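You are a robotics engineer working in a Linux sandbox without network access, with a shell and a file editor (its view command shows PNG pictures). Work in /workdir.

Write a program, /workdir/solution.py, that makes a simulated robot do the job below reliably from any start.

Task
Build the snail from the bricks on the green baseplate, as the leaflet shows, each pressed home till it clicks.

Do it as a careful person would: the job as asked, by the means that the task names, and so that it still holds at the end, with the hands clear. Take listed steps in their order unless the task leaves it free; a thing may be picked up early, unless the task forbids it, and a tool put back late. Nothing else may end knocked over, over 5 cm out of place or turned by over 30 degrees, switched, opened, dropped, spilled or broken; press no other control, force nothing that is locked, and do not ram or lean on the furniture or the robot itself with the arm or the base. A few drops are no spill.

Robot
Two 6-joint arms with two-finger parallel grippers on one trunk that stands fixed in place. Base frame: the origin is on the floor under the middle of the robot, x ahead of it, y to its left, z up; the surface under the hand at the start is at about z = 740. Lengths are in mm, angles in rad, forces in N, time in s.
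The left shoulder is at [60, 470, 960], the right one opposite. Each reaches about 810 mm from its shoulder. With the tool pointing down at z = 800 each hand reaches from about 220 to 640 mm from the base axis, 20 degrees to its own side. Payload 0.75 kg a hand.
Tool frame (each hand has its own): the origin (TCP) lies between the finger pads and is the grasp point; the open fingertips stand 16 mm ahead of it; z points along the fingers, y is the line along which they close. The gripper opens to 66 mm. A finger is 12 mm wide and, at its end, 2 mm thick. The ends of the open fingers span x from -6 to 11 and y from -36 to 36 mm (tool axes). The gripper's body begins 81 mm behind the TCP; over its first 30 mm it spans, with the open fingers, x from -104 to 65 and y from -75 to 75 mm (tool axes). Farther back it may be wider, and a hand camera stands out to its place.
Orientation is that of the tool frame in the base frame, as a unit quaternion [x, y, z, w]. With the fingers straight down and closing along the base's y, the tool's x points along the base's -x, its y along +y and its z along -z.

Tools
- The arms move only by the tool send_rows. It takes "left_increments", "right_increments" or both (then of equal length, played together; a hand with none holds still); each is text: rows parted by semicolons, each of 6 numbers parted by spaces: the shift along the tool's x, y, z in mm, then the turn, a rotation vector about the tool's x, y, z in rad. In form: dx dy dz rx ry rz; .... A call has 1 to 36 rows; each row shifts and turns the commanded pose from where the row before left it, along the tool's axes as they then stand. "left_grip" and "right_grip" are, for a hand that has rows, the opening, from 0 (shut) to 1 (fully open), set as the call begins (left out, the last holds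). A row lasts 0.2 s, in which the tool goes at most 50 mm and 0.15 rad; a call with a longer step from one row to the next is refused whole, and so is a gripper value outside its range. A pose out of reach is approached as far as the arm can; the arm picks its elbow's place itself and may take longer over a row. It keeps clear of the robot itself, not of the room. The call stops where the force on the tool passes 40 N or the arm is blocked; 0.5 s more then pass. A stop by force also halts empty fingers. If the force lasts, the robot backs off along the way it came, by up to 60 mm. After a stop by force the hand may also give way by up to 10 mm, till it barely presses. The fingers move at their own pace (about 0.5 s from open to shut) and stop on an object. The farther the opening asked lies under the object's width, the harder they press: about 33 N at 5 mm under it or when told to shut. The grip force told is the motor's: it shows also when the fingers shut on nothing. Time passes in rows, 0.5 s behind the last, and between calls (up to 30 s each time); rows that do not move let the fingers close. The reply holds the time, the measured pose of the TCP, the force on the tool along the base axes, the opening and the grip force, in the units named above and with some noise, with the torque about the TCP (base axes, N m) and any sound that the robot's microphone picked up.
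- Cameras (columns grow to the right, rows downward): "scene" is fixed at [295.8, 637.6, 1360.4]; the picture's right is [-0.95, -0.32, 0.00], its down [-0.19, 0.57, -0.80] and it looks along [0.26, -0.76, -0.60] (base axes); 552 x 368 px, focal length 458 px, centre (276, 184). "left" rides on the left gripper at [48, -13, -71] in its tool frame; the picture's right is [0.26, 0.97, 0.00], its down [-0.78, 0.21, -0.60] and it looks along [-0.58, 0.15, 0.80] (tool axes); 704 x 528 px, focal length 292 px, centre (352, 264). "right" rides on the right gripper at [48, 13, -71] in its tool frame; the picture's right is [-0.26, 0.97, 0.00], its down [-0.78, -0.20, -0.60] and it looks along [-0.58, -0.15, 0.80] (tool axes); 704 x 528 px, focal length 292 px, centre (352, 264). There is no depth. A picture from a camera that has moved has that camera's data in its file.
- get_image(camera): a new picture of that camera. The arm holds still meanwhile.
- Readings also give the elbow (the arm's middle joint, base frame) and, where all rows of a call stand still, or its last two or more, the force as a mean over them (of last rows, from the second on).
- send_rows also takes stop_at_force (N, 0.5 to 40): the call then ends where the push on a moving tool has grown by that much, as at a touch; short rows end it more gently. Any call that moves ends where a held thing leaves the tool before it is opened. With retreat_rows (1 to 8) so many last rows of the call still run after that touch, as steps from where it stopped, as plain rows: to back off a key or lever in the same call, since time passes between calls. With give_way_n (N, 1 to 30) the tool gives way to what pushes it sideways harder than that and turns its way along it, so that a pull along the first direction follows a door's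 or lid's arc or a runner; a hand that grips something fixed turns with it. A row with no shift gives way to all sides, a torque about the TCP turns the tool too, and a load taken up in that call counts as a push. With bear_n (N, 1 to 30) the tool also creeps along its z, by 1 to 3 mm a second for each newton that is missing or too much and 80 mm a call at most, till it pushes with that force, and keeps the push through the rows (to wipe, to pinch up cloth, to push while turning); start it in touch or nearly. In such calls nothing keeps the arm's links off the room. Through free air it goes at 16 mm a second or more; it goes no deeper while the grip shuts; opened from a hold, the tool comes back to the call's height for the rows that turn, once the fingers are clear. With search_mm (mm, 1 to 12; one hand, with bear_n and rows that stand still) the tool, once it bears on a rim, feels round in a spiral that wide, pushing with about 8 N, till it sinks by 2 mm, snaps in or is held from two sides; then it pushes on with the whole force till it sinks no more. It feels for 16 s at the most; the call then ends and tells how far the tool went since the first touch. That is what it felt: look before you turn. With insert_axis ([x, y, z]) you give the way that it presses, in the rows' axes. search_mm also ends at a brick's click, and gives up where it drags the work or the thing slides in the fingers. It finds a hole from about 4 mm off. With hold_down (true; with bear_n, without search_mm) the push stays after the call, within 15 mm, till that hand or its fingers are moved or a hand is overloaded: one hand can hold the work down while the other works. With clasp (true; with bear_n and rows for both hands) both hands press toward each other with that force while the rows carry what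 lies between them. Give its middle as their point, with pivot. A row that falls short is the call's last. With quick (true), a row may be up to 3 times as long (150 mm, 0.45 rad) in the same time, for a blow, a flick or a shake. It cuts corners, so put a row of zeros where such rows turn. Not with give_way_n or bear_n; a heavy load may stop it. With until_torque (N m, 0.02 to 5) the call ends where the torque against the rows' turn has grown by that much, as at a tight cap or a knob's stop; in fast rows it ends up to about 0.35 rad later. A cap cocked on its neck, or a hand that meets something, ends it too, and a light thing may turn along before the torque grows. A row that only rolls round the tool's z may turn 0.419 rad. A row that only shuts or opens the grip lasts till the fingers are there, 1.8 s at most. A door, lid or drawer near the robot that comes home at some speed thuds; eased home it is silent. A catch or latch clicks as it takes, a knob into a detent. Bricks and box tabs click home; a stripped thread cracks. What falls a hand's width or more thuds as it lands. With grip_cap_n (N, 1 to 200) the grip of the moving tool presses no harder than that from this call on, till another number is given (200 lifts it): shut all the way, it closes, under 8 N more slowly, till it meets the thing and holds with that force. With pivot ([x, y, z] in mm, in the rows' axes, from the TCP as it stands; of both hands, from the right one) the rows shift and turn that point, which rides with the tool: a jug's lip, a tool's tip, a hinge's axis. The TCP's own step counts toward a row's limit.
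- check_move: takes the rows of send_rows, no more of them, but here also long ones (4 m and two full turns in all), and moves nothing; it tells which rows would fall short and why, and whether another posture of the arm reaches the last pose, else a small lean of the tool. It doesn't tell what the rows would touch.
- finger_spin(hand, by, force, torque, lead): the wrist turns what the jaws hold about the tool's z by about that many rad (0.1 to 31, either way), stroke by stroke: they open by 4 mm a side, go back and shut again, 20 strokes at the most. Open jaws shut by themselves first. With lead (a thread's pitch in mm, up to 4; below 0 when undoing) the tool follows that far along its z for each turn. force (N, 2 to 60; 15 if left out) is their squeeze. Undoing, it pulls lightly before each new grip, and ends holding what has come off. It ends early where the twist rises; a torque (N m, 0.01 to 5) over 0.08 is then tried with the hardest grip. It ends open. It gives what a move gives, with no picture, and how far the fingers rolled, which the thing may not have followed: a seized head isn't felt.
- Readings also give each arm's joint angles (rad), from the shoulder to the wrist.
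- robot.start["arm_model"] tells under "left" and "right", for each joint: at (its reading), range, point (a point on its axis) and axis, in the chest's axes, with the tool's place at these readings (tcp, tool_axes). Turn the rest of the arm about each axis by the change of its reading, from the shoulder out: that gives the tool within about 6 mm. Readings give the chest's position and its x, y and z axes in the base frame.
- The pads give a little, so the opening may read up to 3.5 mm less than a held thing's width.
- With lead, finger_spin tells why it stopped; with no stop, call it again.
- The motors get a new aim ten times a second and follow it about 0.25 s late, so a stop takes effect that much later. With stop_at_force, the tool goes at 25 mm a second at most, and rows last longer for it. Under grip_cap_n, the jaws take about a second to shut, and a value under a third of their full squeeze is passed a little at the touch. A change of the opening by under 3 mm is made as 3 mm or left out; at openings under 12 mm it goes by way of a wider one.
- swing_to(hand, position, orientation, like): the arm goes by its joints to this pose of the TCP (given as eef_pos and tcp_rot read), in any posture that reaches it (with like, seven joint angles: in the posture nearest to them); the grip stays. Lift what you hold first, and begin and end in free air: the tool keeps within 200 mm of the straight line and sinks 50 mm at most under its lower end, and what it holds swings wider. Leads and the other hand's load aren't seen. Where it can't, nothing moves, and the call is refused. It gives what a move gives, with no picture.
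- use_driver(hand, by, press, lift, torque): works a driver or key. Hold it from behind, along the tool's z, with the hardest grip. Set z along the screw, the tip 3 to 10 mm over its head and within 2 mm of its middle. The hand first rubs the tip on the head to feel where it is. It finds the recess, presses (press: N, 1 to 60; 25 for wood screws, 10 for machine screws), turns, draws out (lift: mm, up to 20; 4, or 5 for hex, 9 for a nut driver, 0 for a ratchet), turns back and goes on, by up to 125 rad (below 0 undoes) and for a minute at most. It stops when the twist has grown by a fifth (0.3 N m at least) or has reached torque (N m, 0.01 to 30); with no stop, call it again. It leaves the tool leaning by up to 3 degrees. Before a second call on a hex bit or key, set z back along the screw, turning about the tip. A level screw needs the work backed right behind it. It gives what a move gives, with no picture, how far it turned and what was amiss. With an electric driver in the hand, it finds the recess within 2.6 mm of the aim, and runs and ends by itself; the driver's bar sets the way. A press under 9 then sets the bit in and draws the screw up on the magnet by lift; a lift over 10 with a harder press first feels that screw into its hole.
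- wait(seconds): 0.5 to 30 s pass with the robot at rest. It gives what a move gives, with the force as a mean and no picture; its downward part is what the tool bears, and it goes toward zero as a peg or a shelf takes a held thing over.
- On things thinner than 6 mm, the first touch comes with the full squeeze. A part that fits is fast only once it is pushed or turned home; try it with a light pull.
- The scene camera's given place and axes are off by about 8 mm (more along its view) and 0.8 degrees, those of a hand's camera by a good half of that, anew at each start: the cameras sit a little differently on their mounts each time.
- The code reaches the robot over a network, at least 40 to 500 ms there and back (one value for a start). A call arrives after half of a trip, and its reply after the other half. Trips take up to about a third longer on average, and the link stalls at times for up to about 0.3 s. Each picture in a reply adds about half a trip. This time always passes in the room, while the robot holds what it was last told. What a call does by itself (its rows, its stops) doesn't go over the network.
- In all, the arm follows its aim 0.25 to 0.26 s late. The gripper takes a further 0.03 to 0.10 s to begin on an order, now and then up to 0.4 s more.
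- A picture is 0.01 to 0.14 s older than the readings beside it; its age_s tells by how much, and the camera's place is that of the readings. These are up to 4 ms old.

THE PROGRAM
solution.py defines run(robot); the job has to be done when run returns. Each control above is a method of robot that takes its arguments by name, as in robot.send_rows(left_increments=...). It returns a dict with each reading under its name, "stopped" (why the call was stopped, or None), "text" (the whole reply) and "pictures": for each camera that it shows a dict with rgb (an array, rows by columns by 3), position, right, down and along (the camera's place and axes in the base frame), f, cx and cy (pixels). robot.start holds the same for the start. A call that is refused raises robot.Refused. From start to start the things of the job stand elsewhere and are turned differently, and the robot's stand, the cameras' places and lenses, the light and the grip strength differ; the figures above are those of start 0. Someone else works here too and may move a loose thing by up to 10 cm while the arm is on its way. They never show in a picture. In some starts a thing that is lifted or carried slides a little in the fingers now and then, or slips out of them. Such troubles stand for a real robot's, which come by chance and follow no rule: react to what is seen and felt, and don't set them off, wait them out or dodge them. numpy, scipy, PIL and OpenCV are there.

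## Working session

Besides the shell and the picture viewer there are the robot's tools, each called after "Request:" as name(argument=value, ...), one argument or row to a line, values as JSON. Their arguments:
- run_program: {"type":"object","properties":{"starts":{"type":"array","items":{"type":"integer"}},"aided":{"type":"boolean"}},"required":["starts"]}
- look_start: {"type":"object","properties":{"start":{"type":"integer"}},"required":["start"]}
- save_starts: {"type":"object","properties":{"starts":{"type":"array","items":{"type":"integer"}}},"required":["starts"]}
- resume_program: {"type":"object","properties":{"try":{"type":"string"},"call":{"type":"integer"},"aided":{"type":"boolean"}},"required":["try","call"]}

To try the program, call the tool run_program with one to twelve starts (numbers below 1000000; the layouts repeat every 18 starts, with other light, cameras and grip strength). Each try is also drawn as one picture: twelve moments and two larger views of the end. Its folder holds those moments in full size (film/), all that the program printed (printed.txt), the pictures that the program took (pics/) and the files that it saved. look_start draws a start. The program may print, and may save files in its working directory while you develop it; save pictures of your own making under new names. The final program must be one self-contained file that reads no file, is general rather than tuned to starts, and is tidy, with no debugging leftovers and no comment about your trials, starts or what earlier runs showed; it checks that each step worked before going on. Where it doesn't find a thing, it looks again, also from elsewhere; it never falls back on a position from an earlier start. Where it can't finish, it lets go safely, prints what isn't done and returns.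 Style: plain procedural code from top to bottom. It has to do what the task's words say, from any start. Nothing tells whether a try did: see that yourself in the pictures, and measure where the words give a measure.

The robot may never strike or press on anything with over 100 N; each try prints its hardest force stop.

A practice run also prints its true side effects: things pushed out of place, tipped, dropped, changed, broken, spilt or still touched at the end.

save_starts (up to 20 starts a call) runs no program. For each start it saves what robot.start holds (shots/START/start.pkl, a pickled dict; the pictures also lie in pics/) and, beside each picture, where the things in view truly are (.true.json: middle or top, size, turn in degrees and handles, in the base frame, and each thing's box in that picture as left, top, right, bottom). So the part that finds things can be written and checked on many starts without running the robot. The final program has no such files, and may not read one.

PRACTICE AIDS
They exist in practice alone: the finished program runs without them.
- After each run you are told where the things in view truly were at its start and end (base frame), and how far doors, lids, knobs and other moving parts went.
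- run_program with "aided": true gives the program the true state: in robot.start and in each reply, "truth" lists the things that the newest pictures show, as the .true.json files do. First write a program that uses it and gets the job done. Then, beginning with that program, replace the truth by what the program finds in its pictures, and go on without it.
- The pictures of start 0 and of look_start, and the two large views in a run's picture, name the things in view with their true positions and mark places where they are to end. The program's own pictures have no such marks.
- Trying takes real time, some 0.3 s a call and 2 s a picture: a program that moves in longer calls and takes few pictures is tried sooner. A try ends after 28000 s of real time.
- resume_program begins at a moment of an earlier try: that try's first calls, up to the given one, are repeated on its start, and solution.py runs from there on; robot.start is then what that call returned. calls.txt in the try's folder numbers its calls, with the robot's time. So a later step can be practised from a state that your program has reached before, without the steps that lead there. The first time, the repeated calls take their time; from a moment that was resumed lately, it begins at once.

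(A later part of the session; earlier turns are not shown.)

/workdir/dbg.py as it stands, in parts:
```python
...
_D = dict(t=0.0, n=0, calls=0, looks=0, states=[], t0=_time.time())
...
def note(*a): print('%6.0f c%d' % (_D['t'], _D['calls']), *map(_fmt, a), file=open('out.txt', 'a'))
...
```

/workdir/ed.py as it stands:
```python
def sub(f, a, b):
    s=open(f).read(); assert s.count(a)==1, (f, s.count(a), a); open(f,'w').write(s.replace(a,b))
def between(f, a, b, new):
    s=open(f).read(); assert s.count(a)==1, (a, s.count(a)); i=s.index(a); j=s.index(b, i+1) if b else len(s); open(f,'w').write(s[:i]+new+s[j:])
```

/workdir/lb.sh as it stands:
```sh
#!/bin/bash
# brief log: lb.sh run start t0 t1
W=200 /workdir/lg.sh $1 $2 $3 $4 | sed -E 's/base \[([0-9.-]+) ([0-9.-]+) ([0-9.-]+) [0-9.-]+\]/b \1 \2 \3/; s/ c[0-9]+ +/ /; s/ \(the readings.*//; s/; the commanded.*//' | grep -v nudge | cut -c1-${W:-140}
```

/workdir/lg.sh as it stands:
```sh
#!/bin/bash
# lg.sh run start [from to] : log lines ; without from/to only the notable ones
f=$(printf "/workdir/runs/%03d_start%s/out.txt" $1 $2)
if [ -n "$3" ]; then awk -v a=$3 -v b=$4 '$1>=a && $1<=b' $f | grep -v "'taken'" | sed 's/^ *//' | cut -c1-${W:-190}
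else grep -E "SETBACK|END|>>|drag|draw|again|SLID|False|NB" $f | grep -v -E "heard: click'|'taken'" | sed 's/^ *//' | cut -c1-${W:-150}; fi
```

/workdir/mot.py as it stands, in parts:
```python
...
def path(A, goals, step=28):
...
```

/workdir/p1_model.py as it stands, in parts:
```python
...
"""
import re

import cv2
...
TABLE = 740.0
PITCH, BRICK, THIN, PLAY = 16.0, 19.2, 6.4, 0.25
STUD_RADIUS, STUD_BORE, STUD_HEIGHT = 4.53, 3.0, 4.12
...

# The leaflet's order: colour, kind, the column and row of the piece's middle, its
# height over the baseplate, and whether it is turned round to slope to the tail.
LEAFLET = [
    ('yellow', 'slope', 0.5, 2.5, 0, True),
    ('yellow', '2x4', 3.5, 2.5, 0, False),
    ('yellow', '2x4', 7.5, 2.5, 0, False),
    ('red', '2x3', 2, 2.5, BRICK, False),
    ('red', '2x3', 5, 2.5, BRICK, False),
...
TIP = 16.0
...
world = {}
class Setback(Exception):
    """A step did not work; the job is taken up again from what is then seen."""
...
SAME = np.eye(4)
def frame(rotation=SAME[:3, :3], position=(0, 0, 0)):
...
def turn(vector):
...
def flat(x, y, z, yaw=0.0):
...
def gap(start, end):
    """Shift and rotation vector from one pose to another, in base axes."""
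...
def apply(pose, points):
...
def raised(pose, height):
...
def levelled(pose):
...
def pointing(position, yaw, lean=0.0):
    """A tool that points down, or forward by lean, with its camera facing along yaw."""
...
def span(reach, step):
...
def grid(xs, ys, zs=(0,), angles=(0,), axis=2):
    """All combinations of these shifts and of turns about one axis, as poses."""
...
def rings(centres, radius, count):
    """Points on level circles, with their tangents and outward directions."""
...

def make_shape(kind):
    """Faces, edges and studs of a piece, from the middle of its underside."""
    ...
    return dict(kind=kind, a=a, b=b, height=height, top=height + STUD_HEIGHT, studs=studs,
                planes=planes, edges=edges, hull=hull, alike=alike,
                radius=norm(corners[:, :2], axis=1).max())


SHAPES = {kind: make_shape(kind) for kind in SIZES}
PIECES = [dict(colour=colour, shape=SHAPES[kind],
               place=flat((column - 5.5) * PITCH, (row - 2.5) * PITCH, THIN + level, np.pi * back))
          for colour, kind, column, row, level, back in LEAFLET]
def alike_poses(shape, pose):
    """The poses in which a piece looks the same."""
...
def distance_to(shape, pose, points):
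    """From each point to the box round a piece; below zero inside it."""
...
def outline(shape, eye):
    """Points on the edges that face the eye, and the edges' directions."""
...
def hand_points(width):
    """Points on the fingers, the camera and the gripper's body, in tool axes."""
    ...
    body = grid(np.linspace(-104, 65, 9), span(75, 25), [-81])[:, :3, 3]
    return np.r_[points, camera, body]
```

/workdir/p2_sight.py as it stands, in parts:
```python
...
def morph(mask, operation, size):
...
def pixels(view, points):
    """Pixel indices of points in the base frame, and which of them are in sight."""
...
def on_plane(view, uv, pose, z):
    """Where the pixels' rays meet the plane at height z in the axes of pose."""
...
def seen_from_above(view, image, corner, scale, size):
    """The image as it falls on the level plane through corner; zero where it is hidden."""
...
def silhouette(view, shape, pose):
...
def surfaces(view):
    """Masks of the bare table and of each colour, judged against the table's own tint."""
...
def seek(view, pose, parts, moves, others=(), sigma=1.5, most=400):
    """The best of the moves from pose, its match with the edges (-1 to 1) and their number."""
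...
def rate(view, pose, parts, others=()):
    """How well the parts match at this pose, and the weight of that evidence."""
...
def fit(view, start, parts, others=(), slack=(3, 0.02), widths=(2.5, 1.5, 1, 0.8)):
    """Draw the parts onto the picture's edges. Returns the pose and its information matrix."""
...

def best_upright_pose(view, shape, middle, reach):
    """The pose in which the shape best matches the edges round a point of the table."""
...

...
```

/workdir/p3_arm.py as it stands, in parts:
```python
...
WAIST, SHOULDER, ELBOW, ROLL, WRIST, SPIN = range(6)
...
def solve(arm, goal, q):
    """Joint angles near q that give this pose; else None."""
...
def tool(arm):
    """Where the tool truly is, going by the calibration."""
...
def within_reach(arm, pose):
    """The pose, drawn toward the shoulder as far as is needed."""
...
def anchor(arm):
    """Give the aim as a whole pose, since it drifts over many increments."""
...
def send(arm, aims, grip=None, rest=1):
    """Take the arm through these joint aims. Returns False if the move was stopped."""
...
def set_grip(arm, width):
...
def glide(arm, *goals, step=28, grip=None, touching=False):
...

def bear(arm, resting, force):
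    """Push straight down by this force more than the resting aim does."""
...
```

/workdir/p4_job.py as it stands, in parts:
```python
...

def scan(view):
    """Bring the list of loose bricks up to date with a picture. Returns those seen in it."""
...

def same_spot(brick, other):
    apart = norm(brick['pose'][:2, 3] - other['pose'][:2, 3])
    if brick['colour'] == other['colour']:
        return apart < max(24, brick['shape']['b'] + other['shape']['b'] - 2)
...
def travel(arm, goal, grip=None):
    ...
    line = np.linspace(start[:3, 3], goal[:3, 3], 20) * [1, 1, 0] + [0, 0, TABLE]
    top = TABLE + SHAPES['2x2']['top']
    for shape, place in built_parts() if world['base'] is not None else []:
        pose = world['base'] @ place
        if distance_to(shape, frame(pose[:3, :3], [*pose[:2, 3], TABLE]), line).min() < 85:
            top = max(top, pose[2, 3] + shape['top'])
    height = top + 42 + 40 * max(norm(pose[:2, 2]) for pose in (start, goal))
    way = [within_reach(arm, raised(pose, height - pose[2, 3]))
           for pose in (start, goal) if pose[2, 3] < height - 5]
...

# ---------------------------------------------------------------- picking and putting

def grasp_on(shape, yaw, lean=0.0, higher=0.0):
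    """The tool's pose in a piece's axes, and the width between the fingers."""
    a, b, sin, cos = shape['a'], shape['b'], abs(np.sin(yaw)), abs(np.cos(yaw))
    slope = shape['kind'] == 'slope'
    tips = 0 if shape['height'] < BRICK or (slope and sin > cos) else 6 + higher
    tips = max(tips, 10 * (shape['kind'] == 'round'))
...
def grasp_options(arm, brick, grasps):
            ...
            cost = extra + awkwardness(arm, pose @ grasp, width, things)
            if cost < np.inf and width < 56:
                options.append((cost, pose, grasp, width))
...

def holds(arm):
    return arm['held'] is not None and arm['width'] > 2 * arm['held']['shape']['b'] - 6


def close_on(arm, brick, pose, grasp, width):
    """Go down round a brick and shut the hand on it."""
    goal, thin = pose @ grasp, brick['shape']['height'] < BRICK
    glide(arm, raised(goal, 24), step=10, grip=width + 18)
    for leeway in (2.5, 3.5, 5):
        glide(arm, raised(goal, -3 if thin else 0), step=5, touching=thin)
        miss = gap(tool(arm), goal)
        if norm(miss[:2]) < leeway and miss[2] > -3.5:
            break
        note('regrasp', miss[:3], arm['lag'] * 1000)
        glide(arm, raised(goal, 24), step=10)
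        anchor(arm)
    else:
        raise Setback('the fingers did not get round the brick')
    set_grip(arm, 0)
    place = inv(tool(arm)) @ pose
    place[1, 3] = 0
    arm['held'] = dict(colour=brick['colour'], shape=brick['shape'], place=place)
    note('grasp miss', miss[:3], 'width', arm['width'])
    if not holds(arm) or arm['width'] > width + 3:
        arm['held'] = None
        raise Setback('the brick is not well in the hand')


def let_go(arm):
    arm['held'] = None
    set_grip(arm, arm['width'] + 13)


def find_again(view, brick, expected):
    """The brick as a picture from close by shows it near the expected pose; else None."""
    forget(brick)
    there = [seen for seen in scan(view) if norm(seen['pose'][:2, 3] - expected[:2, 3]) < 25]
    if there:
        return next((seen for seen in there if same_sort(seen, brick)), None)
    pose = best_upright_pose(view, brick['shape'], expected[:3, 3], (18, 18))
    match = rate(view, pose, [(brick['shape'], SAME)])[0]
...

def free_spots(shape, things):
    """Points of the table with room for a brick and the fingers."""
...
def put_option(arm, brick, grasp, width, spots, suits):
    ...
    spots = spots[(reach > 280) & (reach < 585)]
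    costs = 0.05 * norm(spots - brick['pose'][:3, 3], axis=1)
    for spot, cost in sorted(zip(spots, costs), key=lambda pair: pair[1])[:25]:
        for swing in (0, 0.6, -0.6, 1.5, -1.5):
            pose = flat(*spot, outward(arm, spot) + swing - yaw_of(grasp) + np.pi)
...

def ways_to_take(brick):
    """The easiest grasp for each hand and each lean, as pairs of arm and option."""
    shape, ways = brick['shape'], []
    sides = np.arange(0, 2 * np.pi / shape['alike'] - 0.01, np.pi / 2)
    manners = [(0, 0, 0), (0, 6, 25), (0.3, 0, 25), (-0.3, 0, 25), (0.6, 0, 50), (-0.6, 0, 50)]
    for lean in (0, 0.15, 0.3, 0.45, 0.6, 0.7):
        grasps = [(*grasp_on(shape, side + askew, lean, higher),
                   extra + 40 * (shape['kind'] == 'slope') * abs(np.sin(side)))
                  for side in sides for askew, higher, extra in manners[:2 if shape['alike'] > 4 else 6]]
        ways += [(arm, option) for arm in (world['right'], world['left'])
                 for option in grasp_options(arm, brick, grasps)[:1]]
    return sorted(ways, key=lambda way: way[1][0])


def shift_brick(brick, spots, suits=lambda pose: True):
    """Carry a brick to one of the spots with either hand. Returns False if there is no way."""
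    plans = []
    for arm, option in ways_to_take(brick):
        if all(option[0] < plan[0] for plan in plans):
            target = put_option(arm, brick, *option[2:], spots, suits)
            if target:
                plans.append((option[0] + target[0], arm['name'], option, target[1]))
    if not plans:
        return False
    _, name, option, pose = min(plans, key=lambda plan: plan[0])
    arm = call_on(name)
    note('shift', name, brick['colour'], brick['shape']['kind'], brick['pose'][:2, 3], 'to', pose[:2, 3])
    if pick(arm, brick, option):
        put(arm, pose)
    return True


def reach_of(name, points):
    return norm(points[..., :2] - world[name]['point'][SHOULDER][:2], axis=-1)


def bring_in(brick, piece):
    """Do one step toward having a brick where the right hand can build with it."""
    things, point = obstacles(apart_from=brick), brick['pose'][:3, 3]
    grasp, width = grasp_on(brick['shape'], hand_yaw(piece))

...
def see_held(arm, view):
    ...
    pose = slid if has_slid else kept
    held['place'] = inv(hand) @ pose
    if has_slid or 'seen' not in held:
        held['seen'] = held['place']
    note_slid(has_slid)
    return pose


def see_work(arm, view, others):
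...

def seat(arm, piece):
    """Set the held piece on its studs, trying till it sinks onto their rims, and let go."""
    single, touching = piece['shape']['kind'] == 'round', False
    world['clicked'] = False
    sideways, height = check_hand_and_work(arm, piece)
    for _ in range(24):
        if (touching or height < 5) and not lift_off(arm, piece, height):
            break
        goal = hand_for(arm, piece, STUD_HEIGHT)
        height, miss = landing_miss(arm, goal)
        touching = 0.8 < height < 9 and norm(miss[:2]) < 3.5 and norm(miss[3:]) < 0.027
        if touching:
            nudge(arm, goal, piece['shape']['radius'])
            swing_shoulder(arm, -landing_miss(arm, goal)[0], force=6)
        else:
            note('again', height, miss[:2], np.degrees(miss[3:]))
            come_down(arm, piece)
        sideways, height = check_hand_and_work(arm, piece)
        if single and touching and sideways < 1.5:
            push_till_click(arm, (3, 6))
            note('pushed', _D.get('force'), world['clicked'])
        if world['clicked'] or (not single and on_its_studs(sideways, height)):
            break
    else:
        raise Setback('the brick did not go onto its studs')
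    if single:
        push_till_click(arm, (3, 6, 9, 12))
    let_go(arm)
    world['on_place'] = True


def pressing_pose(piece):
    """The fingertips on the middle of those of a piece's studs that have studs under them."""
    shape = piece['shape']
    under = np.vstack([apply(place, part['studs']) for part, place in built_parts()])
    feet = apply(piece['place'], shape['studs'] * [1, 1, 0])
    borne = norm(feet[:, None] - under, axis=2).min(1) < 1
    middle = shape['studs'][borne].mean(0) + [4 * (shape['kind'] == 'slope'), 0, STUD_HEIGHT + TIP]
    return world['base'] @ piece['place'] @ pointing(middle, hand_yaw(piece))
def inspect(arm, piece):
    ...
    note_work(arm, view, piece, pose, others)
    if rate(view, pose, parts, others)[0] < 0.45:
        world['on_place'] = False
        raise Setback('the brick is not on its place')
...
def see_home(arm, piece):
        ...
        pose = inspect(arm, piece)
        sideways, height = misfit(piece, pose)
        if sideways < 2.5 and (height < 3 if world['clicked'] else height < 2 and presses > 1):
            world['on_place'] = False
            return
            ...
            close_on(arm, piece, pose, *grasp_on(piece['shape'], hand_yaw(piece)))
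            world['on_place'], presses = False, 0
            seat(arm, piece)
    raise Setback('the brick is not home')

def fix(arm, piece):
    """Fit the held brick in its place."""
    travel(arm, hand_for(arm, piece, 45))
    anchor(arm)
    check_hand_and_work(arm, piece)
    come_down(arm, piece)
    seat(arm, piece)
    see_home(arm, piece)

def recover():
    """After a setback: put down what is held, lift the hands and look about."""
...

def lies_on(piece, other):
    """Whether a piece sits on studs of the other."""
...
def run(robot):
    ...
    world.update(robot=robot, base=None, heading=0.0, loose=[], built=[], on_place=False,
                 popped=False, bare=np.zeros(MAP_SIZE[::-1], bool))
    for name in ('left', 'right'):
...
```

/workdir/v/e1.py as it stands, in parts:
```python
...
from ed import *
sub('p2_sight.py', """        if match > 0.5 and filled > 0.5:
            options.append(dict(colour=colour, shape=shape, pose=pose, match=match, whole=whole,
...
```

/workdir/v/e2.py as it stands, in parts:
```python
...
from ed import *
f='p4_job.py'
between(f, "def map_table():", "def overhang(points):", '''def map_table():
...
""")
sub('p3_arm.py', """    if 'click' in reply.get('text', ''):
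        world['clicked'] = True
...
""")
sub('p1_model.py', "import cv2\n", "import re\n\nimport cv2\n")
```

View /workdir/v/a.png

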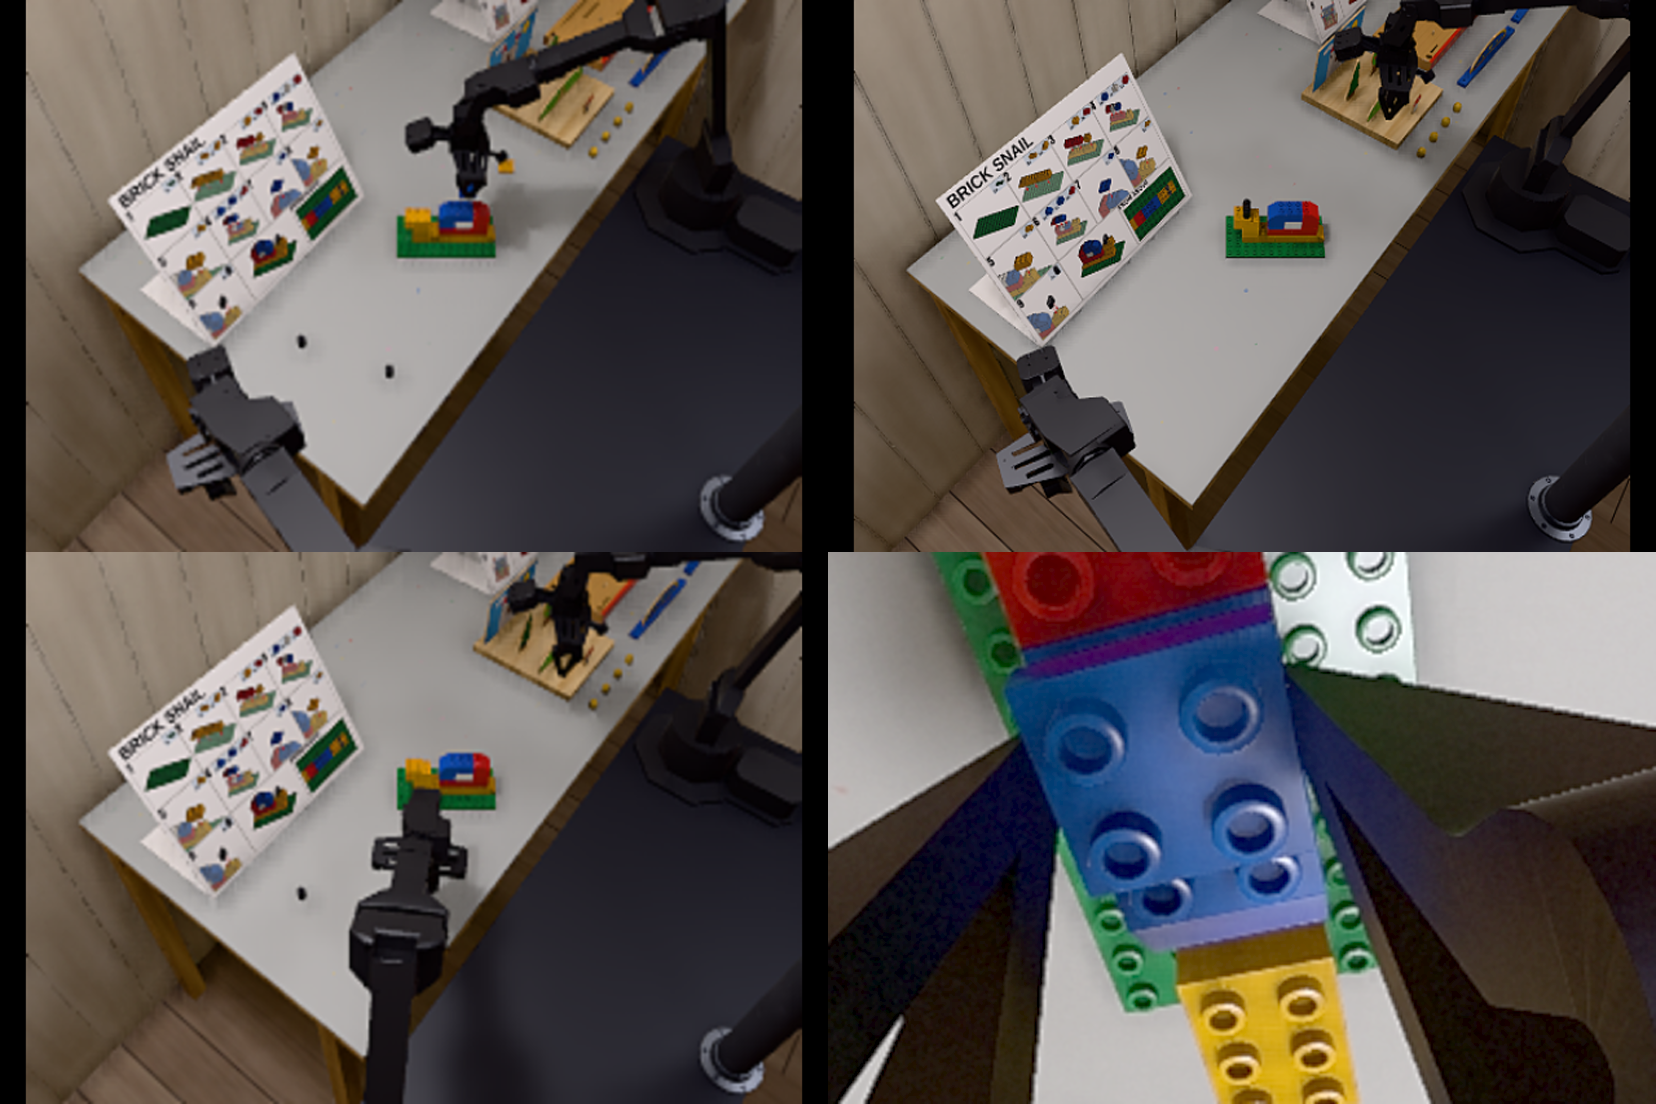

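```bash
cd /workdir && ./lb.sh 30 20 350 400 | cut -c1-110; echo; ./lb.sh 30 20 1385 1490 | sed 's/ b [0-9. -]* held/ h/'; echo;  ./lb.sh 30 21 335 385| cut -c1-110; echo; ./lb.sh 30 26 120 160| cut -c1-110
```

```text
354 pick right red 2x3 [631.0 -73.2 741.1] off [-4.3 -4.5 -0.0] match 0.87 lean 0.64 cost 82.08
360 grasp miss [0.0 -0.1 2.3] width 31.20
362 >> ['stopped in row 5 (right hand): the held thing left the tool
362 SETBACK the arm was stopped
371 shift right red 2x3 [633.0 -75.6] to [588.0 -284.0]
379 pick right red 2x3 [629.6 -79.2 740.6] off [-3.4 -3.6 -0.0] match 0.85 lean 0.64 cost 53.42
384 grasp miss [0.9 2.0 5.1] width 30.80

1388 d113 k163 rel [2.3 -0.4 9.5 -0.4 -0.6 -0.0] h [-0.1 0.2 -25.9 0.1] 0.75 0.53 
1393 d114 k164 rel [0.9 -2.2 4.4 -0.5 -0.7 0.0] h [-0.3 0.4 -25.3 0.1] 0.75 0.62 
1396 d115 k165 rel [1.6 -2.6 8.6 -0.6 -1.0 0.0] h [-0.3 0.4 -25.3 0.0] 0.75 0.56 
1400 d116 k166 rel [0.1 -0.1 2.6 -0.2 -0.2 -0.2] h [-0.1 0.5 -25.4 0.1] 0.75 0.55 
1402 >> ['heard: click']
1404 pushed 3 True
1410 d117 k167 rel [-0.4 -1.4 3.4 0.0 0.2 -0.0] h left 0.73 0.67 
1416 grasp miss [-0.3 -0.9 0.4] width 14.40
1416 d118 k168 rel [-0.0 -1.0 1.9 0.0 0.2 -0.1] h [0.2 0.6 -26.5 0.1] 0.75 0.53 
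1418 d119 k169 rel [0.0 -0.8 1.4 -0.0 0.4 -0.2] h [0.4 0.6 -27.0 0.0] 0.76 0.53 
1421 d120 k170 rel [0.0 -0.8 1.5 -0.1 0.5 -0.2] h [0.4 0.5 -26.9 0.1] 0.74 0.55 
1423 d121 k171 rel [-0.1 -0.8 1.5 -0.1 0.6 -0.2] h [0.4 0.6 -26.9 0.0] 0.75 0.54 
1426 d122 k172 rel [0.0 -0.8 1.6 -0.1 0.9 -0.2] h [0.4 0.5 -26.9 0.1] 0.74 0.48 
1428 d123 k173 rel [-0.1 -0.8 1.6 -0.3 1.2 -0.2] h [0.4 0.6 -26.9 0.0] 0.75 0.55 
1428 sticks 3.81
1443 d124 k174 rel [0.4 -0.2 0.2 0.0 0.1 2.3] h left 0.72 0.69 
1458 pressed 24 False [-2.0 -0.4 -3.3]
1463 d125 k175 rel [0.3 -0.2 0.4 -0.0 0.0 -2.3] h left 0.74 0.70 
1478 pressed 24 False [-0.6 -1.1 -3.3]
1483 d126 k176 rel [0.1 -0.6 1.5 0.0 0.1 -2.3] h left 0.74 0.67 
1488 END real 1570.36 cpu 137.91 looks 177

349 drag grip 56.60 [2.0 1.1 -1.4]
353 >> ['stopped in row 17 (right hand): the held thing left the tool
353 SETBACK the arm was stopped
368 drag plate [454.8 -125.8] 18.32 to [439.8 -193.2] 36.10 lean 0.00
383 drag grip 49.00 [0.9 1.8 0.4]

130 drag grip 56.40 [0.4 1.7 -1.4]
132 >> ['stopped in row 4 (right hand): the held thing left the tool
132 SETBACK the arm was stopped
142 drag plate [508.9 -54.3] -1.13 to [397.5 -142.8] 55.58 lean 0.15
156 drag grip 56.40 [-0.9 -0.7 -1.9]
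```

```bash
cd /workdir && ./lb.sh 30 36 1225 1300 | cut -c1-120; ./lb.sh 30 36 1370 1425| cut -c1-120; echo; grep -E "^ +1(3[6-9]|4|5[0-5])[0-9]+ " runs/030_start22/out.txt | grep -E "PIECE|nudge|rel" | sed -E 's/.*(d[0-9]+) k[0-9]+ rel \[([^ ]+ [^ ]+ [^ ]+).*held \[([^ ]+ [^ ]+ [^ ]+).*/\1 \2/; s/.*nudge ([0-9]+) h ([^ ]+) miss (\[[^]]*\]).*/\n N\1 h\2 \3/' | tr '\n' '|' | sed 's/| N/\nN/g' | cut -c1-150
```

```text
1230 >> ['heard: click']
1232 pressed 22 True [-2.5 -0.4 -2.6]
1238 d84 k120 rel [-0.1 -0.1 0.4 -0.0 -0.0 0.1] b 448.2 -225.5 739.8 held left 0.71 0.78 
1238 === PIECE 10 red slope
1244 shift left red slope [532.9 64.1] to [432.0 -32.0]
1251 pick left red slope [533.1 63.6 738.1] off [0.2 -0.5 0.0] match 0.84 lean 0.30 cost 46.91
1254 SETBACK a pose is out of reach
1276 shift left red slope [533.1 63.6] to [432.0 -32.0]
1283 pick left red slope [532.7 64.0 738.1] off [-0.4 0.4 -0.0] match 0.87 lean 0.30 cost 56.33
1290 grasp miss [0.7 0.4 -0.5] width 31.50
1373 shift left blue 2x2 [671.2 215.3] to [432.0 -32.0]
1380 pick left blue 2x2 [671.0 213.7 736.5] off [-0.2 -1.6 -0.0] match 0.85 lean 0.56 cost 75.80
1385 regrasp [-2.6 -1.3 -2.6] [-0.2 -28.0 -5.2 -7.7 -2.5 5.7]
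1390 regrasp [-3.3 0.8 -6.3] [-0.2 -30.0 -1.5 -4.9 -1.1 1.0]
1396 regrasp [-0.3 2.4 -4.5] [-1.1 -30.6 -2.6 -3.9 -1.0 0.6]
1398 SETBACK the fingers did not get round the brick
1420 shift left blue 2x2 [671.0 213.7] to [432.0 -32.0]

d117 0.2 -0.9 2.1|d118 -0.4 -1.3 3.0|d119 -0.0 -0.6 5.0|d120 1.0 -1.2 8.3|
N8 h6.07 [-0.3 0.4]|d121 -0.6 -0.3 1.9|d122 -1.1 -0.3 2.1|d123 -0.4 0.5 3.9|d124 0.6 0.5 7.4|
N1 h3.54 [0.3 -0.3]|d125 0.3 -0.2 1.8|d126 0.9 0.1 2.9|d127 1.2 -0.3 3.9|d128 2.1 -0.7 7.3|
N4 h4.23 [-0.5 -0.1]|d129 1.0 -0.5 2.0|d130 1.9 -0.5 4.4|d131 1.3 -0.3 7.0|
N1 h3.52 [-0.2 0.3]|d132 -0.1 -0.4 1.5|d133 0.4 -0.1 2.6|d134 0.8 0.2 4.1|d135 1.8 0.5 7.2|
N2 h3.57 [-0.4 0.2]|d136 -0.8 -0.6 1.8|d137 -0.0 -0.7 4.5|d138 -1.2 -1.2 5.5|
N9 h6.59 [-0.3 -0.4]|d139 0.9 0.1 1.7|d140 1.5 0.9 2.9|d141 1.6 1.0 4.1|d142 2.5 0.6 7.0|d143 1.3 -0.6 7.3|
N2 h0.55 [0.1 0.6]|d144 -1.5 -0.8 1.9|d145 -2.1 -0.3 3.3|d146 -1.8 -0.1 4.2|d147 -2.0 0.2 5.0|d148 0.7 0.8 9.6|
N2 h6.44 [-0.0 -0.0]|d149 0.2 -1.0 1.7|d150 1.5 -1.4 4.3|d151 1.7 -1.2 6.1|
N1 h3.23 [0.2 -0.4]|d152 -1.1 0.6 2.0|d153 -0.8 1.2 4.8|d154 0.0 0.9 7.7|
N6 h5.48 [-0.2 0.4]|d155 -0.5 -0.1 1.7|
```

```bash
cd /workdir
cat > v/e3.py <<'E'
import sys; sys.path.insert(0,'/workdir')
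from ed import *
f='p1_model.py'
sub(f, """def make_shape(kind):""", '''def fallen_poses(kind, hull):
    """The poses, over a point of a level floor, in which a piece can lie other than upright."""
    side, end, over = [np.pi / 2, 0, 0], [0, -np.pi / 2, 0], [0, np.pi, 0]
    turns = {'round': [side], '2x2': [side, over], 'plate': [side, over],
             'slope': [side, np.negative(side), end, [0, 2.44, 0]]}.get(kind, [side, end, over])
    poses = []
    for rotation in turn(turns):
        low, high = (hull @ rotation.T).min(0), (hull @ rotation.T).max(0)
        poses.append(frame(rotation, -np.r_[(low + high)[:2] / 2, low[2]]))
    return poses


def make_shape(kind):''')
sub(f, """                planes=planes, edges=edges, hull=hull, alike=alike,
""", """                planes=planes, edges=edges, hull=hull, alike=alike, fallen=fallen_poses(kind, hull),
""")
sub(f, """    return np.r_[points, camera, body]
""", """    wrist = rings(np.array([[0, 0, -180]]), 35, 6)[0]
    return np.r_[points, camera, body, wrist]
""")
f='p2_sight.py'
between(f, "def best_upright_pose(", None, '''def best_pose(view, shape, lying, foot, reach):
    """The pose in which a shape, lying so near a point, best matches the picture's edges."""
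    parts, sigma = [(shape, lying)], 1.5 if norm(foot - view['pose'][:3, 3]) > 200 else 3.0
    shifts = grid(span(reach[0], 2), span(reach[1], 2))
    tries = []
    for yaw in np.arange(0, 2 * np.pi / (shape['alike'] if abs(lying[2, 2]) > 0.9 else 1), np.pi / 24):
        spin = flat(0, 0, 0, yaw)
        tries.append(seek(view, flat(*foot) @ spin, parts, spin.T @ shifts @ spin, sigma=sigma, most=200))
    pose = max(tries, key=lambda found: found[1])[0]
    slack = (2, 0.015) if foot[2] == TABLE else (3, 0.08)
    return fit(view, pose, parts, slack=slack, widths=(2 * sigma, 2, 1.2, 0.8))[0]


def floors_under(view, uv, work):
    """Heights of the table and of those parts of the work on which a patch may lie."""
    floors = {TABLE}
    for shape, pose in work:
        point = on_plane(view, uv, pose, shape['top'] + 10).mean(0)
        if (np.abs(point[:2]) < [shape['a'] + 8, shape['b'] + 8]).all():
            floors.add(round(pose[2, 3] + shape['top']))
    return floors


def identify(view, colour, blob, fallen, work):
    """The piece that best explains a patch of colour; else None.

    Pieces stand upright on the table, but the fallen kinds may lie anyhow, also on the work.
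    """
    uv, eye = np.argwhere(blob)[:, ::-1], view['pose'][:3, 3]
    points = on_plane(view, uv, SAME, TABLE + 12)
    ray = points.mean(0) - eye
    area = len(uv) * (ray @ view['pose'][:3, 2] / view['f']) ** 2
    if (norm(ray) > min(400, -2 * ray[2]) or np.ptp(points, axis=0).max() > 150
            or area < (70 if colour == 'black' else 300)):
        return None
    guesses = [(SHAPES[kind], SAME, TABLE)
               for kind in sorted({kind for its_colour, kind, *_ in LEAFLET if its_colour == colour})]
    for shape in fallen:
        guesses += [(shape, lying, floor) for floor in floors_under(view, uv, work)
                    for lying in [SAME] * (floor > TABLE) + shape['fallen']]
    options = []
    for shape, lying, floor in guesses:
        tall, astray = apply(lying, shape['hull'])[:, 2].max(), lying is not SAME or floor > TABLE
        points = on_plane(view, uv, SAME, floor + max(12, 0.6 * tall))
        foot = best_pose(view, shape, lying, np.r_[points.mean(0)[:2], floor],
                         (np.ptp(points, axis=0) / 2 - shape['b']).clip(8, 20 if astray else None))
        pose = foot @ lying
        match, evidence = rate(view, pose, [(shape, SAME)])
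        area = silhouette(view, shape, pose) & ~view['mask']
        filled = (area & blob).sum() / max(1, area.sum())
        whole = pixels(view, apply(pose, outline(shape, apply(inv(pose), eye))[0]))[1].mean()
        resting = 1 - ((foot[2, 3] - floor) / 11) ** 2
        note_guess(colour, shape, lying, floor, foot, match, evidence, filled, whole, (area & blob).sum() / blob.sum())
        if match > 0.5 and filled > 0.5 and resting > 0.4:
            options.append(dict(colour=colour, shape=shape, pose=pose if floor > TABLE else levelled(foot) @ lying,
                                astray=astray, floor=floor, whole=whole, grade=whole ** 4 / norm(ray),
                                evidence=evidence * filled ** 2 * resting * (0.85 if astray else 1)))
    best = max(options, key=lambda option: option['evidence'], default=None)
    return best if best and best['whole'] > 0.8 else None


def find_bricks(view, surface, colour, ignored, fallen, work):
    """The pieces of a colour in the picture, outside the ignored pixels."""
    found = []
    mask = morph(surface[colour] & ~ignored, cv2.MORPH_CLOSE, 13 if colour in ('black', 'white') else 5)
    for _ in range(2):
        count, labels = cv2.connectedComponents(np.uint8(morph(mask, cv2.MORPH_OPEN, 3)))
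        mask = np.zeros_like(mask)
        for blob in (labels == k for k in range(1, count)):
            brick = identify(view, colour, blob, fallen, work)
            if brick:
                area = morph(silhouette(view, brick['shape'], brick['pose']), cv2.MORPH_DILATE, 7)
                around = morph(area, cv2.MORPH_DILATE, 25) & ~area & ~view['mask']
                if brick['floor'] > TABLE or surface['table'][around].sum() > 0.15 * around.sum():
                    found.append(brick)
                mask |= blob & ~area
    return found


''')
f='p3_arm.py'
sub(f, '''def bear(arm, resting, force):''', '''def sink(arm, height):
    """Go on straight down to a height, which is exact while the joints keep their way."""
    pose, q = tool(arm), arm['q'] + arm['error']
    lower = solve(arm, raised(pose, height - pose[2, 3]), q)
    if lower is None or not send(arm, np.linspace(arm['aim'], arm['aim'] + lower - q, 4)[1:]):
        raise Setback('the arm was stopped')


def ease_off(arm):
    """Stop pushing down, so that the hand does not drop when it opens."""
    aim = arm['aim'].copy()
    aim[SHOULDER] = min(aim[SHOULDER], (arm['q'] + arm['lag'])[SHOULDER])
    send(arm, [aim], rest=2)


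def bear(arm, resting, force):''')
f='p4_job.py'
between(f, "def scan(view):", "def same_spot(brick, other):", '''def bricks_in(view, surface):
    """The loose bricks in a picture; after a mishap, those that are missing may lie anyhow."""
    work = [(shape, world['base'] @ place) for shape, place in built_parts()]
    shown = np.zeros(view['mask'].shape, int)
    for piece in world['built']:
        shown[silhouette(view, piece['shape'], world['base'] @ piece['place'])] = 1 + COLOURS.index(piece['colour'])
    found, taken = [], np.zeros_like(view['mask'])
    for number, colour in enumerate(COLOURS, 1):
        kinds = {piece['shape']['kind'] for piece in world['fallen'] if piece['colour'] == colour}
        ignored = morph(shown == number, cv2.MORPH_DILATE, 7) if kinds else morph(shown > 0, cv2.MORPH_DILATE, 15)
        for brick in find_bricks(view, surface, colour, ignored | taken, [SHAPES[kind] for kind in sorted(kinds)], work):
            taken |= morph(silhouette(view, brick['shape'], brick['pose']), cv2.MORPH_DILATE, 7)
            if brick['floor'] > TABLE or distance_to(*work[0], np.c_[[middle_of(brick)[:2]], TABLE + 4])[0] > 4:
                found.append(brick)
    return found


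def scan(view):
    """Bring the list of loose bricks up to date with a picture. Returns those seen in it."""
    surface = surfaces(view)
    bare, seen = seen_from_above(view, surface['table'], MAP_CORNER, 1 / MAP_CELL, MAP_SIZE)
    j, i = np.mgrid[:MAP_SIZE[1], :MAP_SIZE[0]]
    eye = (view['pose'][:3, 3] - MAP_CORNER) / MAP_CELL
    world['bare'] |= seen & (bare > 0.5) & (np.hypot(i - eye[0], j - eye[1]) < 1.5 * eye[2])
    found, loose = bricks_in(view, surface), []
    for brick in world['loose']:
        area = silhouette(view, brick['shape'], brick['pose'])
        middle = brick['pose'][None, :3, 3]
        in_sight = pixels(view, middle)[1][0] and norm(middle - view['pose'][:3, 3]) < 350
        if not (in_sight and surface['table'][area & ~view['mask']].mean() > 0.8):
            loose.append(brick)
    for brick in found:
        rivals = [other for other in loose if same_spot(brick, other)]
        if all(brick['grade'] > 0.8 * other['grade'] for other in rivals):
            loose = [other for other in loose if not same_spot(brick, other)] + [brick]
    world['loose'] = loose
    note_scan(view, found)
    return found


def middle_of(brick):
    return apply(brick['pose'], np.array([0, 0, brick['shape']['height'] / 2]))


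''')
sub(f, "    apart = norm(brick['pose'][:2, 3] - other['pose'][:2, 3])\n", "    apart = norm((middle_of(brick) - middle_of(other))[:2])\n")
sub(f, """    top = TABLE + SHAPES['2x2']['top']
""", """    top, leaning = TABLE + SHAPES['2x2']['top'], max(norm(pose[:2, 2]) for pose in (start, goal))
""")
sub(f, ".min() < 85:", ".min() < 85 + 150 * leaning:")
sub(f, "    height = top + 42 + 40 * max(norm(pose[:2, 2]) for pose in (start, goal))\n", "    height = top + 42 + 40 * leaning\n")
between(f, "def holds(arm):", "def free_spots(shape, things):", '''def holds(arm):
    return arm['held'] is not None and arm['width'] > arm['held']['narrowest']


def close_on(arm, brick, pose, grasp, width):
    """Go down round a brick and shut the hand on it."""
    goal, shape = pose @ grasp, brick['shape']
    for leeway in (2.5, 3.5, 5):
        glide(arm, raised(goal, 24), step=10, grip=width + 18)
        glide(arm, raised(goal, 6), step=5)
        sink(arm, goal[2, 3] - (2 if shape['height'] < BRICK else 0))
        miss = gap(tool(arm), goal)
        if norm(miss[:2]) < leeway and miss[2] > -3.5:
            break
        note('regrasp', miss[:3], arm['lag'] * 1000)
        glide(arm, raised(goal, 24), step=10)
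        anchor(arm)
    else:
        raise Setback('the fingers did not get round the brick')
    set_grip(arm, 0)
    place = inv(tool(arm)) @ pose
    place[1, 3] = 0
    world['fallen'].append(brick)
    arm['held'] = dict(colour=brick['colour'], shape=shape, place=place, higher=0,
                       narrowest=min(width, 2 * shape['b']) - 7)
    note('grasp miss', miss[:3], 'width', arm['width'])
    if not holds(arm) or arm['width'] > width + 3:
        arm['held'] = None
        raise Setback('the brick is not well in the hand')


def let_go(arm):
    arm['held'] = None
    ease_off(arm)
    set_grip(arm, arm['width'] + 13)


def find_again(view, brick):
    """The brick as a picture from close by shows it near its last place; else None."""
    forget(brick)
    there = [seen for seen in scan(view) if norm(middle_of(seen) - middle_of(brick)) < 25]
    if there:
        return next((seen for seen in there if same_sort(seen, brick)), None)
    if not brick['astray']:
        pose = best_pose(view, brick['shape'], SAME, np.r_[brick['pose'][:2, 3], TABLE], (18, 18))
        note('by edges', rate(view, pose, [(brick['shape'], SAME)])[0])
        if rate(view, pose, [(brick['shape'], SAME)])[0] > 0.68:
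            world['loose'].append(dict(brick, pose=levelled(pose)))
            return world['loose'][-1]
    return None


def pick(arm, brick, option):
    """Make sure of a brick from close by and lift it. Returns False if another grasp is due."""
    cost, expected, grasp, width = option
    travel(arm, raised(expected @ grasp, 45), grip=66)
    anchor(arm)
    seen = find_again(look(arm), brick)
    if seen is None:
        raise Setback('the brick is not where it was')
    change = min((gap(expected, pose) for pose in alike_poses(seen['shape'], seen['pose'])),
                 key=lambda change: norm(change[3:]))
    spin = 0 if seen['shape']['kind'] == 'round' and not seen['astray'] else change[5]
    pose = frame(turn([0, 0, spin]) @ expected[:3, :3], expected[:3, 3] + change[:3])
    note('pick', arm['name'], seen['colour'], seen['shape']['kind'], pose[:3, 3], 'off', change, 'lean', norm(grasp[:2, 2]), 'cost', cost, 'ASTRAY' * seen['astray'])
    if seen['astray'] != brick['astray'] or norm(change[3:5]) > 0.3:
        return False
    if (norm(change[:3]) + 30 * abs(spin) > 1.5
            and awkwardness(arm, pose @ grasp, width, obstacles(seen)) > cost + 40):
        return False
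    close_on(arm, seen, pose, grasp, width)
    forget(seen)
    glide(arm, within_reach(arm, raised(tool(arm), 42)), step=12)
    if not holds(arm):
        raise Setback('the brick slipped out')
    return True


def put(arm, pose):
    """Set the held brick down on the table, leave it and see how it lies."""
    held = arm['held']
    goal = pose @ inv(held['place'])
    travel(arm, raised(goal, 40))
    if not holds(arm):
        raise Setback('the brick slipped out')
    glide(arm, raised(goal, 8), step=8)
    sink(arm, goal[2, 3] - 1.5)
    let_go(arm)
    world['loose'].append(dict(colour=held['colour'], shape=held['shape'], pose=pose, grade=0,
                               astray=pose[2, 2] < 0.9, floor=TABLE))
    glide(arm, within_reach(arm, raised(goal, 45)), step=12)


''')
between(f, "def ways_to_take(brick):", "def reach_of(name, points):", '''def ways_to_take(brick):
    """The easiest grasp for each hand and each lean: arm, option and the hand's pose on letting go."""
    shape, ways = brick['shape'], []
    sides = np.arange(0, 2 * np.pi / shape['alike'] - 0.01, np.pi / 2)
    manners = [(0, 0, 0), (0, 6, 25), (0.3, 0, 25), (-0.3, 0, 25), (0.6, 0, 50), (-0.6, 0, 50)]
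    for lean in (0, 0.15, 0.3, 0.45, 0.6, 0.7):
        grasps = [(*grasp_on(shape, side + askew, lean, higher),
                   extra + 40 * (shape['kind'] == 'slope') * abs(np.sin(side)))
                  for side in sides for askew, higher, extra in manners[:2 if shape['alike'] > 4 else 6]]
        ways += [(arm, option, option[2]) for arm in (world['right'], world['left'])
                 for option in grasp_options(arm, brick, grasps)[:1]]
    return ways


def ways_to_take_fallen(brick, leans, askews=(0,)):
    """As ways_to_take, for a brick that lies anyhow; leans pairs those on taking and on letting go.

    Ways that turn the brick are given only if they bring it nearer to upright.
    """
    shape, pose, things, ways = brick['shape'], brick['pose'], obstacles(apart_from=brick), []
    hull = apply(pose, shape['hull'])
    middle = apply(pose, np.array([0, 0, 5 if shape['kind'] == 'slope' else shape['height'] / 2]))
    sides = [np.arctan2(axis[1], axis[0]) + side for axis in pose[:3, :3].T if abs(axis[2]) < 0.45
             for side in (-np.pi / 2, np.pi / 2)]
    too_long = abs(pose[2, 1]) > 0.7 and 2 * shape['a'] > WIDEST
    for side, askew, (lean, release_lean) in itertools.product(sides, askews, leans):
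        lowest = max(brick['floor'], hull[:, 2].min()) + 2 + 6 * (np.cos(lean) + abs(np.sin(lean)))
        hand = pointing([*middle[:2], max(middle[2], lowest)], side + askew, lean) @ flat(0, 0, 6 - TIP)
        width = 2 * np.abs((hull - middle) @ hand[:3, 1]).max()
        release = pointing([0, 0, 0], 0, release_lean)
        after = release @ inv(hand) @ pose
        bottom = np.r_[apply(after, shape['hull']), apply(release, hand_points(width))][:, 2].min()
        release = flat(*-middle_of(dict(brick, pose=after))[:2], 1 - bottom) @ release
        if width < WIDEST and (lean == release_lean or too_long or after[2, 2] > pose[2, 2] + 0.3):
            for arm in (world['right'], world['left']):
                cost = awkwardness(arm, hand, width, things) + 80 * abs(askew)
                cost += 200 * (1.5 - abs(lean - release_lean)) * (lean != release_lean)
                if cost < np.inf:
                    ways.append((arm, (cost, pose, inv(pose) @ hand, width), release))
    return ways


def shift_brick(brick, spots, suits=lambda pose: True, ways=None):
    """Carry a brick to one of the spots with either hand. Returns False if there is no way."""
    if ways is None:
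        leans = [(lean, lean) for lean in (0, 0.3, -0.3, 0.6, -0.6)]
        ways = ways_to_take_fallen(brick, leans, span(0.5, 0.25)) if brick['astray'] else ways_to_take(brick)
    plans = []
    for arm, option, release in sorted(ways, key=lambda way: way[1][0])[:16]:
        if all(option[0] < plan[0] for plan in plans):
            lying = release @ inv(option[2])
            target = put_option(arm, brick, release, option[3], spots, lambda foot: suits(foot @ lying))
            if target:
                plans.append((option[0] + target[0], arm['name'], option, target[1] @ lying))
    if not plans:
        return False
    _, name, option, pose = min(plans, key=lambda plan: plan[0])
    arm = call_on(name)
    note('shift', name, brick['colour'], brick['shape']['kind'], brick['pose'][:3, 3], 'to', pose[:3, 3], 'up', brick['pose'][2, 2], pose[2, 2])
    if pick(arm, brick, option):
        put(arm, pose)
        if brick['astray']:
            scan(overlook(arm, pose[:3, 3], 110))
    return True


def set_right(brick):
    """Do one step toward having a fallen brick upright on the table."""
    spots, upright = free_spots(brick['shape'], obstacles(apart_from=brick)), brick['pose'][2, 2] > 0.8

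    def can_be_turned(pose):
        brick_pose, brick_floor = brick['pose'], brick['floor']
        brick.update(pose=pose, floor=TABLE)
        ways = ways_to_take_fallen(brick, TURNING_LEANS[:2])
        brick.update(pose=brick_pose, floor=brick_floor)
        return bool(ways)

    if not upright and (shift_brick(brick, spots, ways=ways_to_take_fallen(brick, TURNING_LEANS))
                        or shift_brick(brick, spots, can_be_turned)):
        return
    if not shift_brick(brick, spots[norm(spots - middle_of(brick), axis=1) > 70]):
        raise Setback('a fallen brick cannot be reached')


''')
sub(f, """    costs = 0.05 * norm(spots - brick['pose'][:3, 3], axis=1)
    for spot, cost in sorted(zip(spots, costs), key=lambda pair: pair[1])[:25]:
""", """    spots = spots[np.argsort(norm(spots - brick['pose'][:3, 3], axis=1))]
    for spot in np.r_[spots[:16], spots[16::max(1, len(spots) // 24)]]:
        cost = 0.05 * norm(spot - brick['pose'][:3, 3])
""")
sub(f, "cost < np.inf and width < 56:", "cost < np.inf and width < WIDEST:")
sub(f, """# ---------------------------------------------------------------- picking and putting
""", """# ---------------------------------------------------------------- picking and putting

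WIDEST = 56
# The hand's lean on taking a brick and on letting it go, to turn it onto another face.
TURNING_LEANS = [(0.78, -0.72), (-0.72, 0.78), (0.78, -0.45), (-0.45, 0.78), (0.62, -0.55), (-0.55, 0.62)]

""")
sub(f, """    held['place'] = inv(hand) @ pose
    if has_slid or 'seen' not in held:
        held['seen'] = held['place']
""", """    if has_slid or 'seen' not in held:
        held['seen'] = inv(hand) @ pose
    ray = pose[:3, 3] - view['pose'][:3, 3]
    pose = flat(*(ray / ray[2] * held['higher'])) @ pose
    held['place'] = inv(hand) @ pose
""")
between(f, "def seat(arm, piece):", "def pressing_pose(piece):", '''def seat(arm, piece):
    """Set the held piece on its studs, trying till it sinks onto their rims, and let go.

    A round brick shows too little to judge its distance by: each touch on the stud corrects
    that, and only a click or its sticking tells that it is on.
    """
    single, touching = piece['shape']['kind'] == 'round', False
    world.update(clicked=False, on_place=True)
    sideways, height = check_hand_and_work(arm, piece)
    for tries_left in range(24, -1, -1):
        if (touching or height < 5) and not lift_off(arm, piece, height):
            break
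        if not tries_left:
            raise Setback('the brick did not go onto its studs')
        if single and touching and sideways < 3:
            arm['held']['higher'] += 0.7 * np.clip(STUD_HEIGHT - height, -3, 3)
            check_hand_and_work(arm, piece)
        goal = hand_for(arm, piece, STUD_HEIGHT)
        height, miss = landing_miss(arm, goal)
        touching = 0.8 < height < 9 and norm(miss[:2]) < 3.5 and norm(miss[3:]) < 0.027
        if touching:
            nudge(arm, goal, piece['shape']['radius'])
            swing_shoulder(arm, -landing_miss(arm, goal)[0], force=6)
        else:
            note('again', height, miss[:2], np.degrees(miss[3:]))
            come_down(arm, piece)
        sideways, height = check_hand_and_work(arm, piece)
        if single and touching and sideways < 1.5:
            push_till_click(arm, (3, 6))
            note('pushed', _D.get('force'), world['clicked'])
        if world['clicked'] or (not single and on_its_studs(sideways, height)):
            break
    if single:
        push_till_click(arm, (3, 6, 9, 12))
    let_go(arm)


''')
sub(f, """    if rate(view, pose, parts, others)[0] < 0.45:
""", """    sideways, height = misfit(piece, pose)
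    if rate(view, pose, parts, others)[0] < 0.42 + 0.03 * min(sideways, 7) or height < -2.4:
""")
sub(f, """        if sideways < 2.5 and (height < 3 if world['clicked'] else height < 2 and presses > 1):
""", """        if sideways < 3 and (height < 4.5 if world['clicked'] else height < 2 and presses > 1):
""")
sub(f, """            world['on_place'], presses = False, 0
            seat(arm, piece)
""", """            seat(arm, piece)
            presses = 0
""")
sub(f, """    travel(arm, hand_for(arm, piece, 45))
    anchor(arm)
    check_hand_and_work(arm, piece)
""", """    travel(arm, hand_for(arm, piece, 45))
    world.update(clicked=False, on_place=True)
    anchor(arm)
    check_hand_and_work(arm, piece)
""")
between(f, "def recover():", "def lies_on(piece, other):", '''def recover(piece):
    """After a setback: put down what is held, lift the hands and look about."""
    for arm in (world['right'], world['left']):
        if holds(arm) and not (world['on_place'] and misfit(piece, tool(arm) @ arm['held']['place'])[1] < 4.5):
            world['on_place'] = False
            held = dict(arm['held'], pose=tool(arm) @ arm['held']['place'])
            release = arm['held']['lying'] @ inv(held['place'])
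            target = put_option(arm, held, release, arm['width'], free_spots(held['shape'], obstacles()),
                                lambda foot: True)
            if target:
                put(arm, target[1] @ held['lying'])
        elif not arm['parked']:
            let_go(arm)
            scan(overlook(arm, tool(arm)[:3, 3], 130))
    if 'room' in world:
        refind_baseplate(call_on('right'))


def to_do():
    return [piece for piece in PIECES if not any(piece is done for done in world['built'])]


def all_found():
    return all(sum(same_sort(piece, brick) for brick in world['loose'])
               >= sum(same_sort(piece, other) for other in to_do()) for piece in to_do())


def work_on(piece, vantages):
    """Do the next step that a piece needs. Returns True once it is home."""
    arm = world['right']
    if world['on_place']:
        travel(call_on('right'), raised(pressing_pose(piece), 30), grip=50)
        anchor(arm)
        see_home(arm, piece)
        return True
    if vantages and not ('room' in world and all_found()):
        survey(*vantages.pop(0))
        return False
    for brick in world['loose']:
        if brick['floor'] > TABLE:
            set_right(brick)
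            return False
    ready_baseplate()
    bricks = sorted((brick for brick in world['loose'] if same_sort(brick, piece)),
                    key=lambda brick: (brick['astray'], reach_of('right', brick['pose'][:3, 3])))
    if not bricks:
        raise Setback('no such brick is seen')
    for brick in bricks:
        option = not brick['astray'] and building_grasp(brick, piece)
        if option:
            if not pick(call_on('right'), brick, option):
                return False
            fix(arm, piece)
            return True
    if bricks[0]['astray']:
        set_right(bricks[0])
    else:
        bring_in(bricks[0], piece)
    return False


def add_piece(piece):
    """Find a brick for the piece and build it in. Returns whether that was done."""
    vantages, troubled, setbacks = list(VANTAGES), False, 0
    for _ in range(40):
        try:
            if troubled:
                recover(piece)
                troubled = False
            if work_on(piece, vantages):
                return True
        except (Setback, world['robot'].Refused) as setback:
            note('SETBACK', setback)
            troubled, setbacks = True, setbacks + 1
            vantages = vantages or VANTAGES[setbacks % len(VANTAGES):][:1]
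            if setbacks > 12:
                break
    return False


''')
sub(f, "popped=False, bare=", "popped=False, fallen=[], bare=")
sub('p1_model.py', "import re\n", "import itertools\nimport re\n")
sub('p1_model.py', "# The leaflet's order:", "COLOURS = ('yellow', 'red', 'blue', 'black', 'white')\n\n# The leaflet's order:")
E
python v/e3.py && sed -n '/^def close_on/,/^def let_go/p' p4_job.py | tail -14
```

```text
        raise Setback('the fingers did not get round the brick')
    set_grip(arm, 0)
    place = inv(tool(arm)) @ pose
    place[1, 3] = 0
    world['fallen'].append(brick)
    arm['held'] = dict(colour=brick['colour'], shape=shape, place=place, higher=0,
                       narrowest=min(width, 2 * shape['b']) - 7)
    note('grasp miss', miss[:3], 'width', arm['width'])
    if not holds(arm) or arm['width'] > width + 3:
        arm['held'] = None
        raise Setback('the brick is not well in the hand')


def let_go(arm):
```

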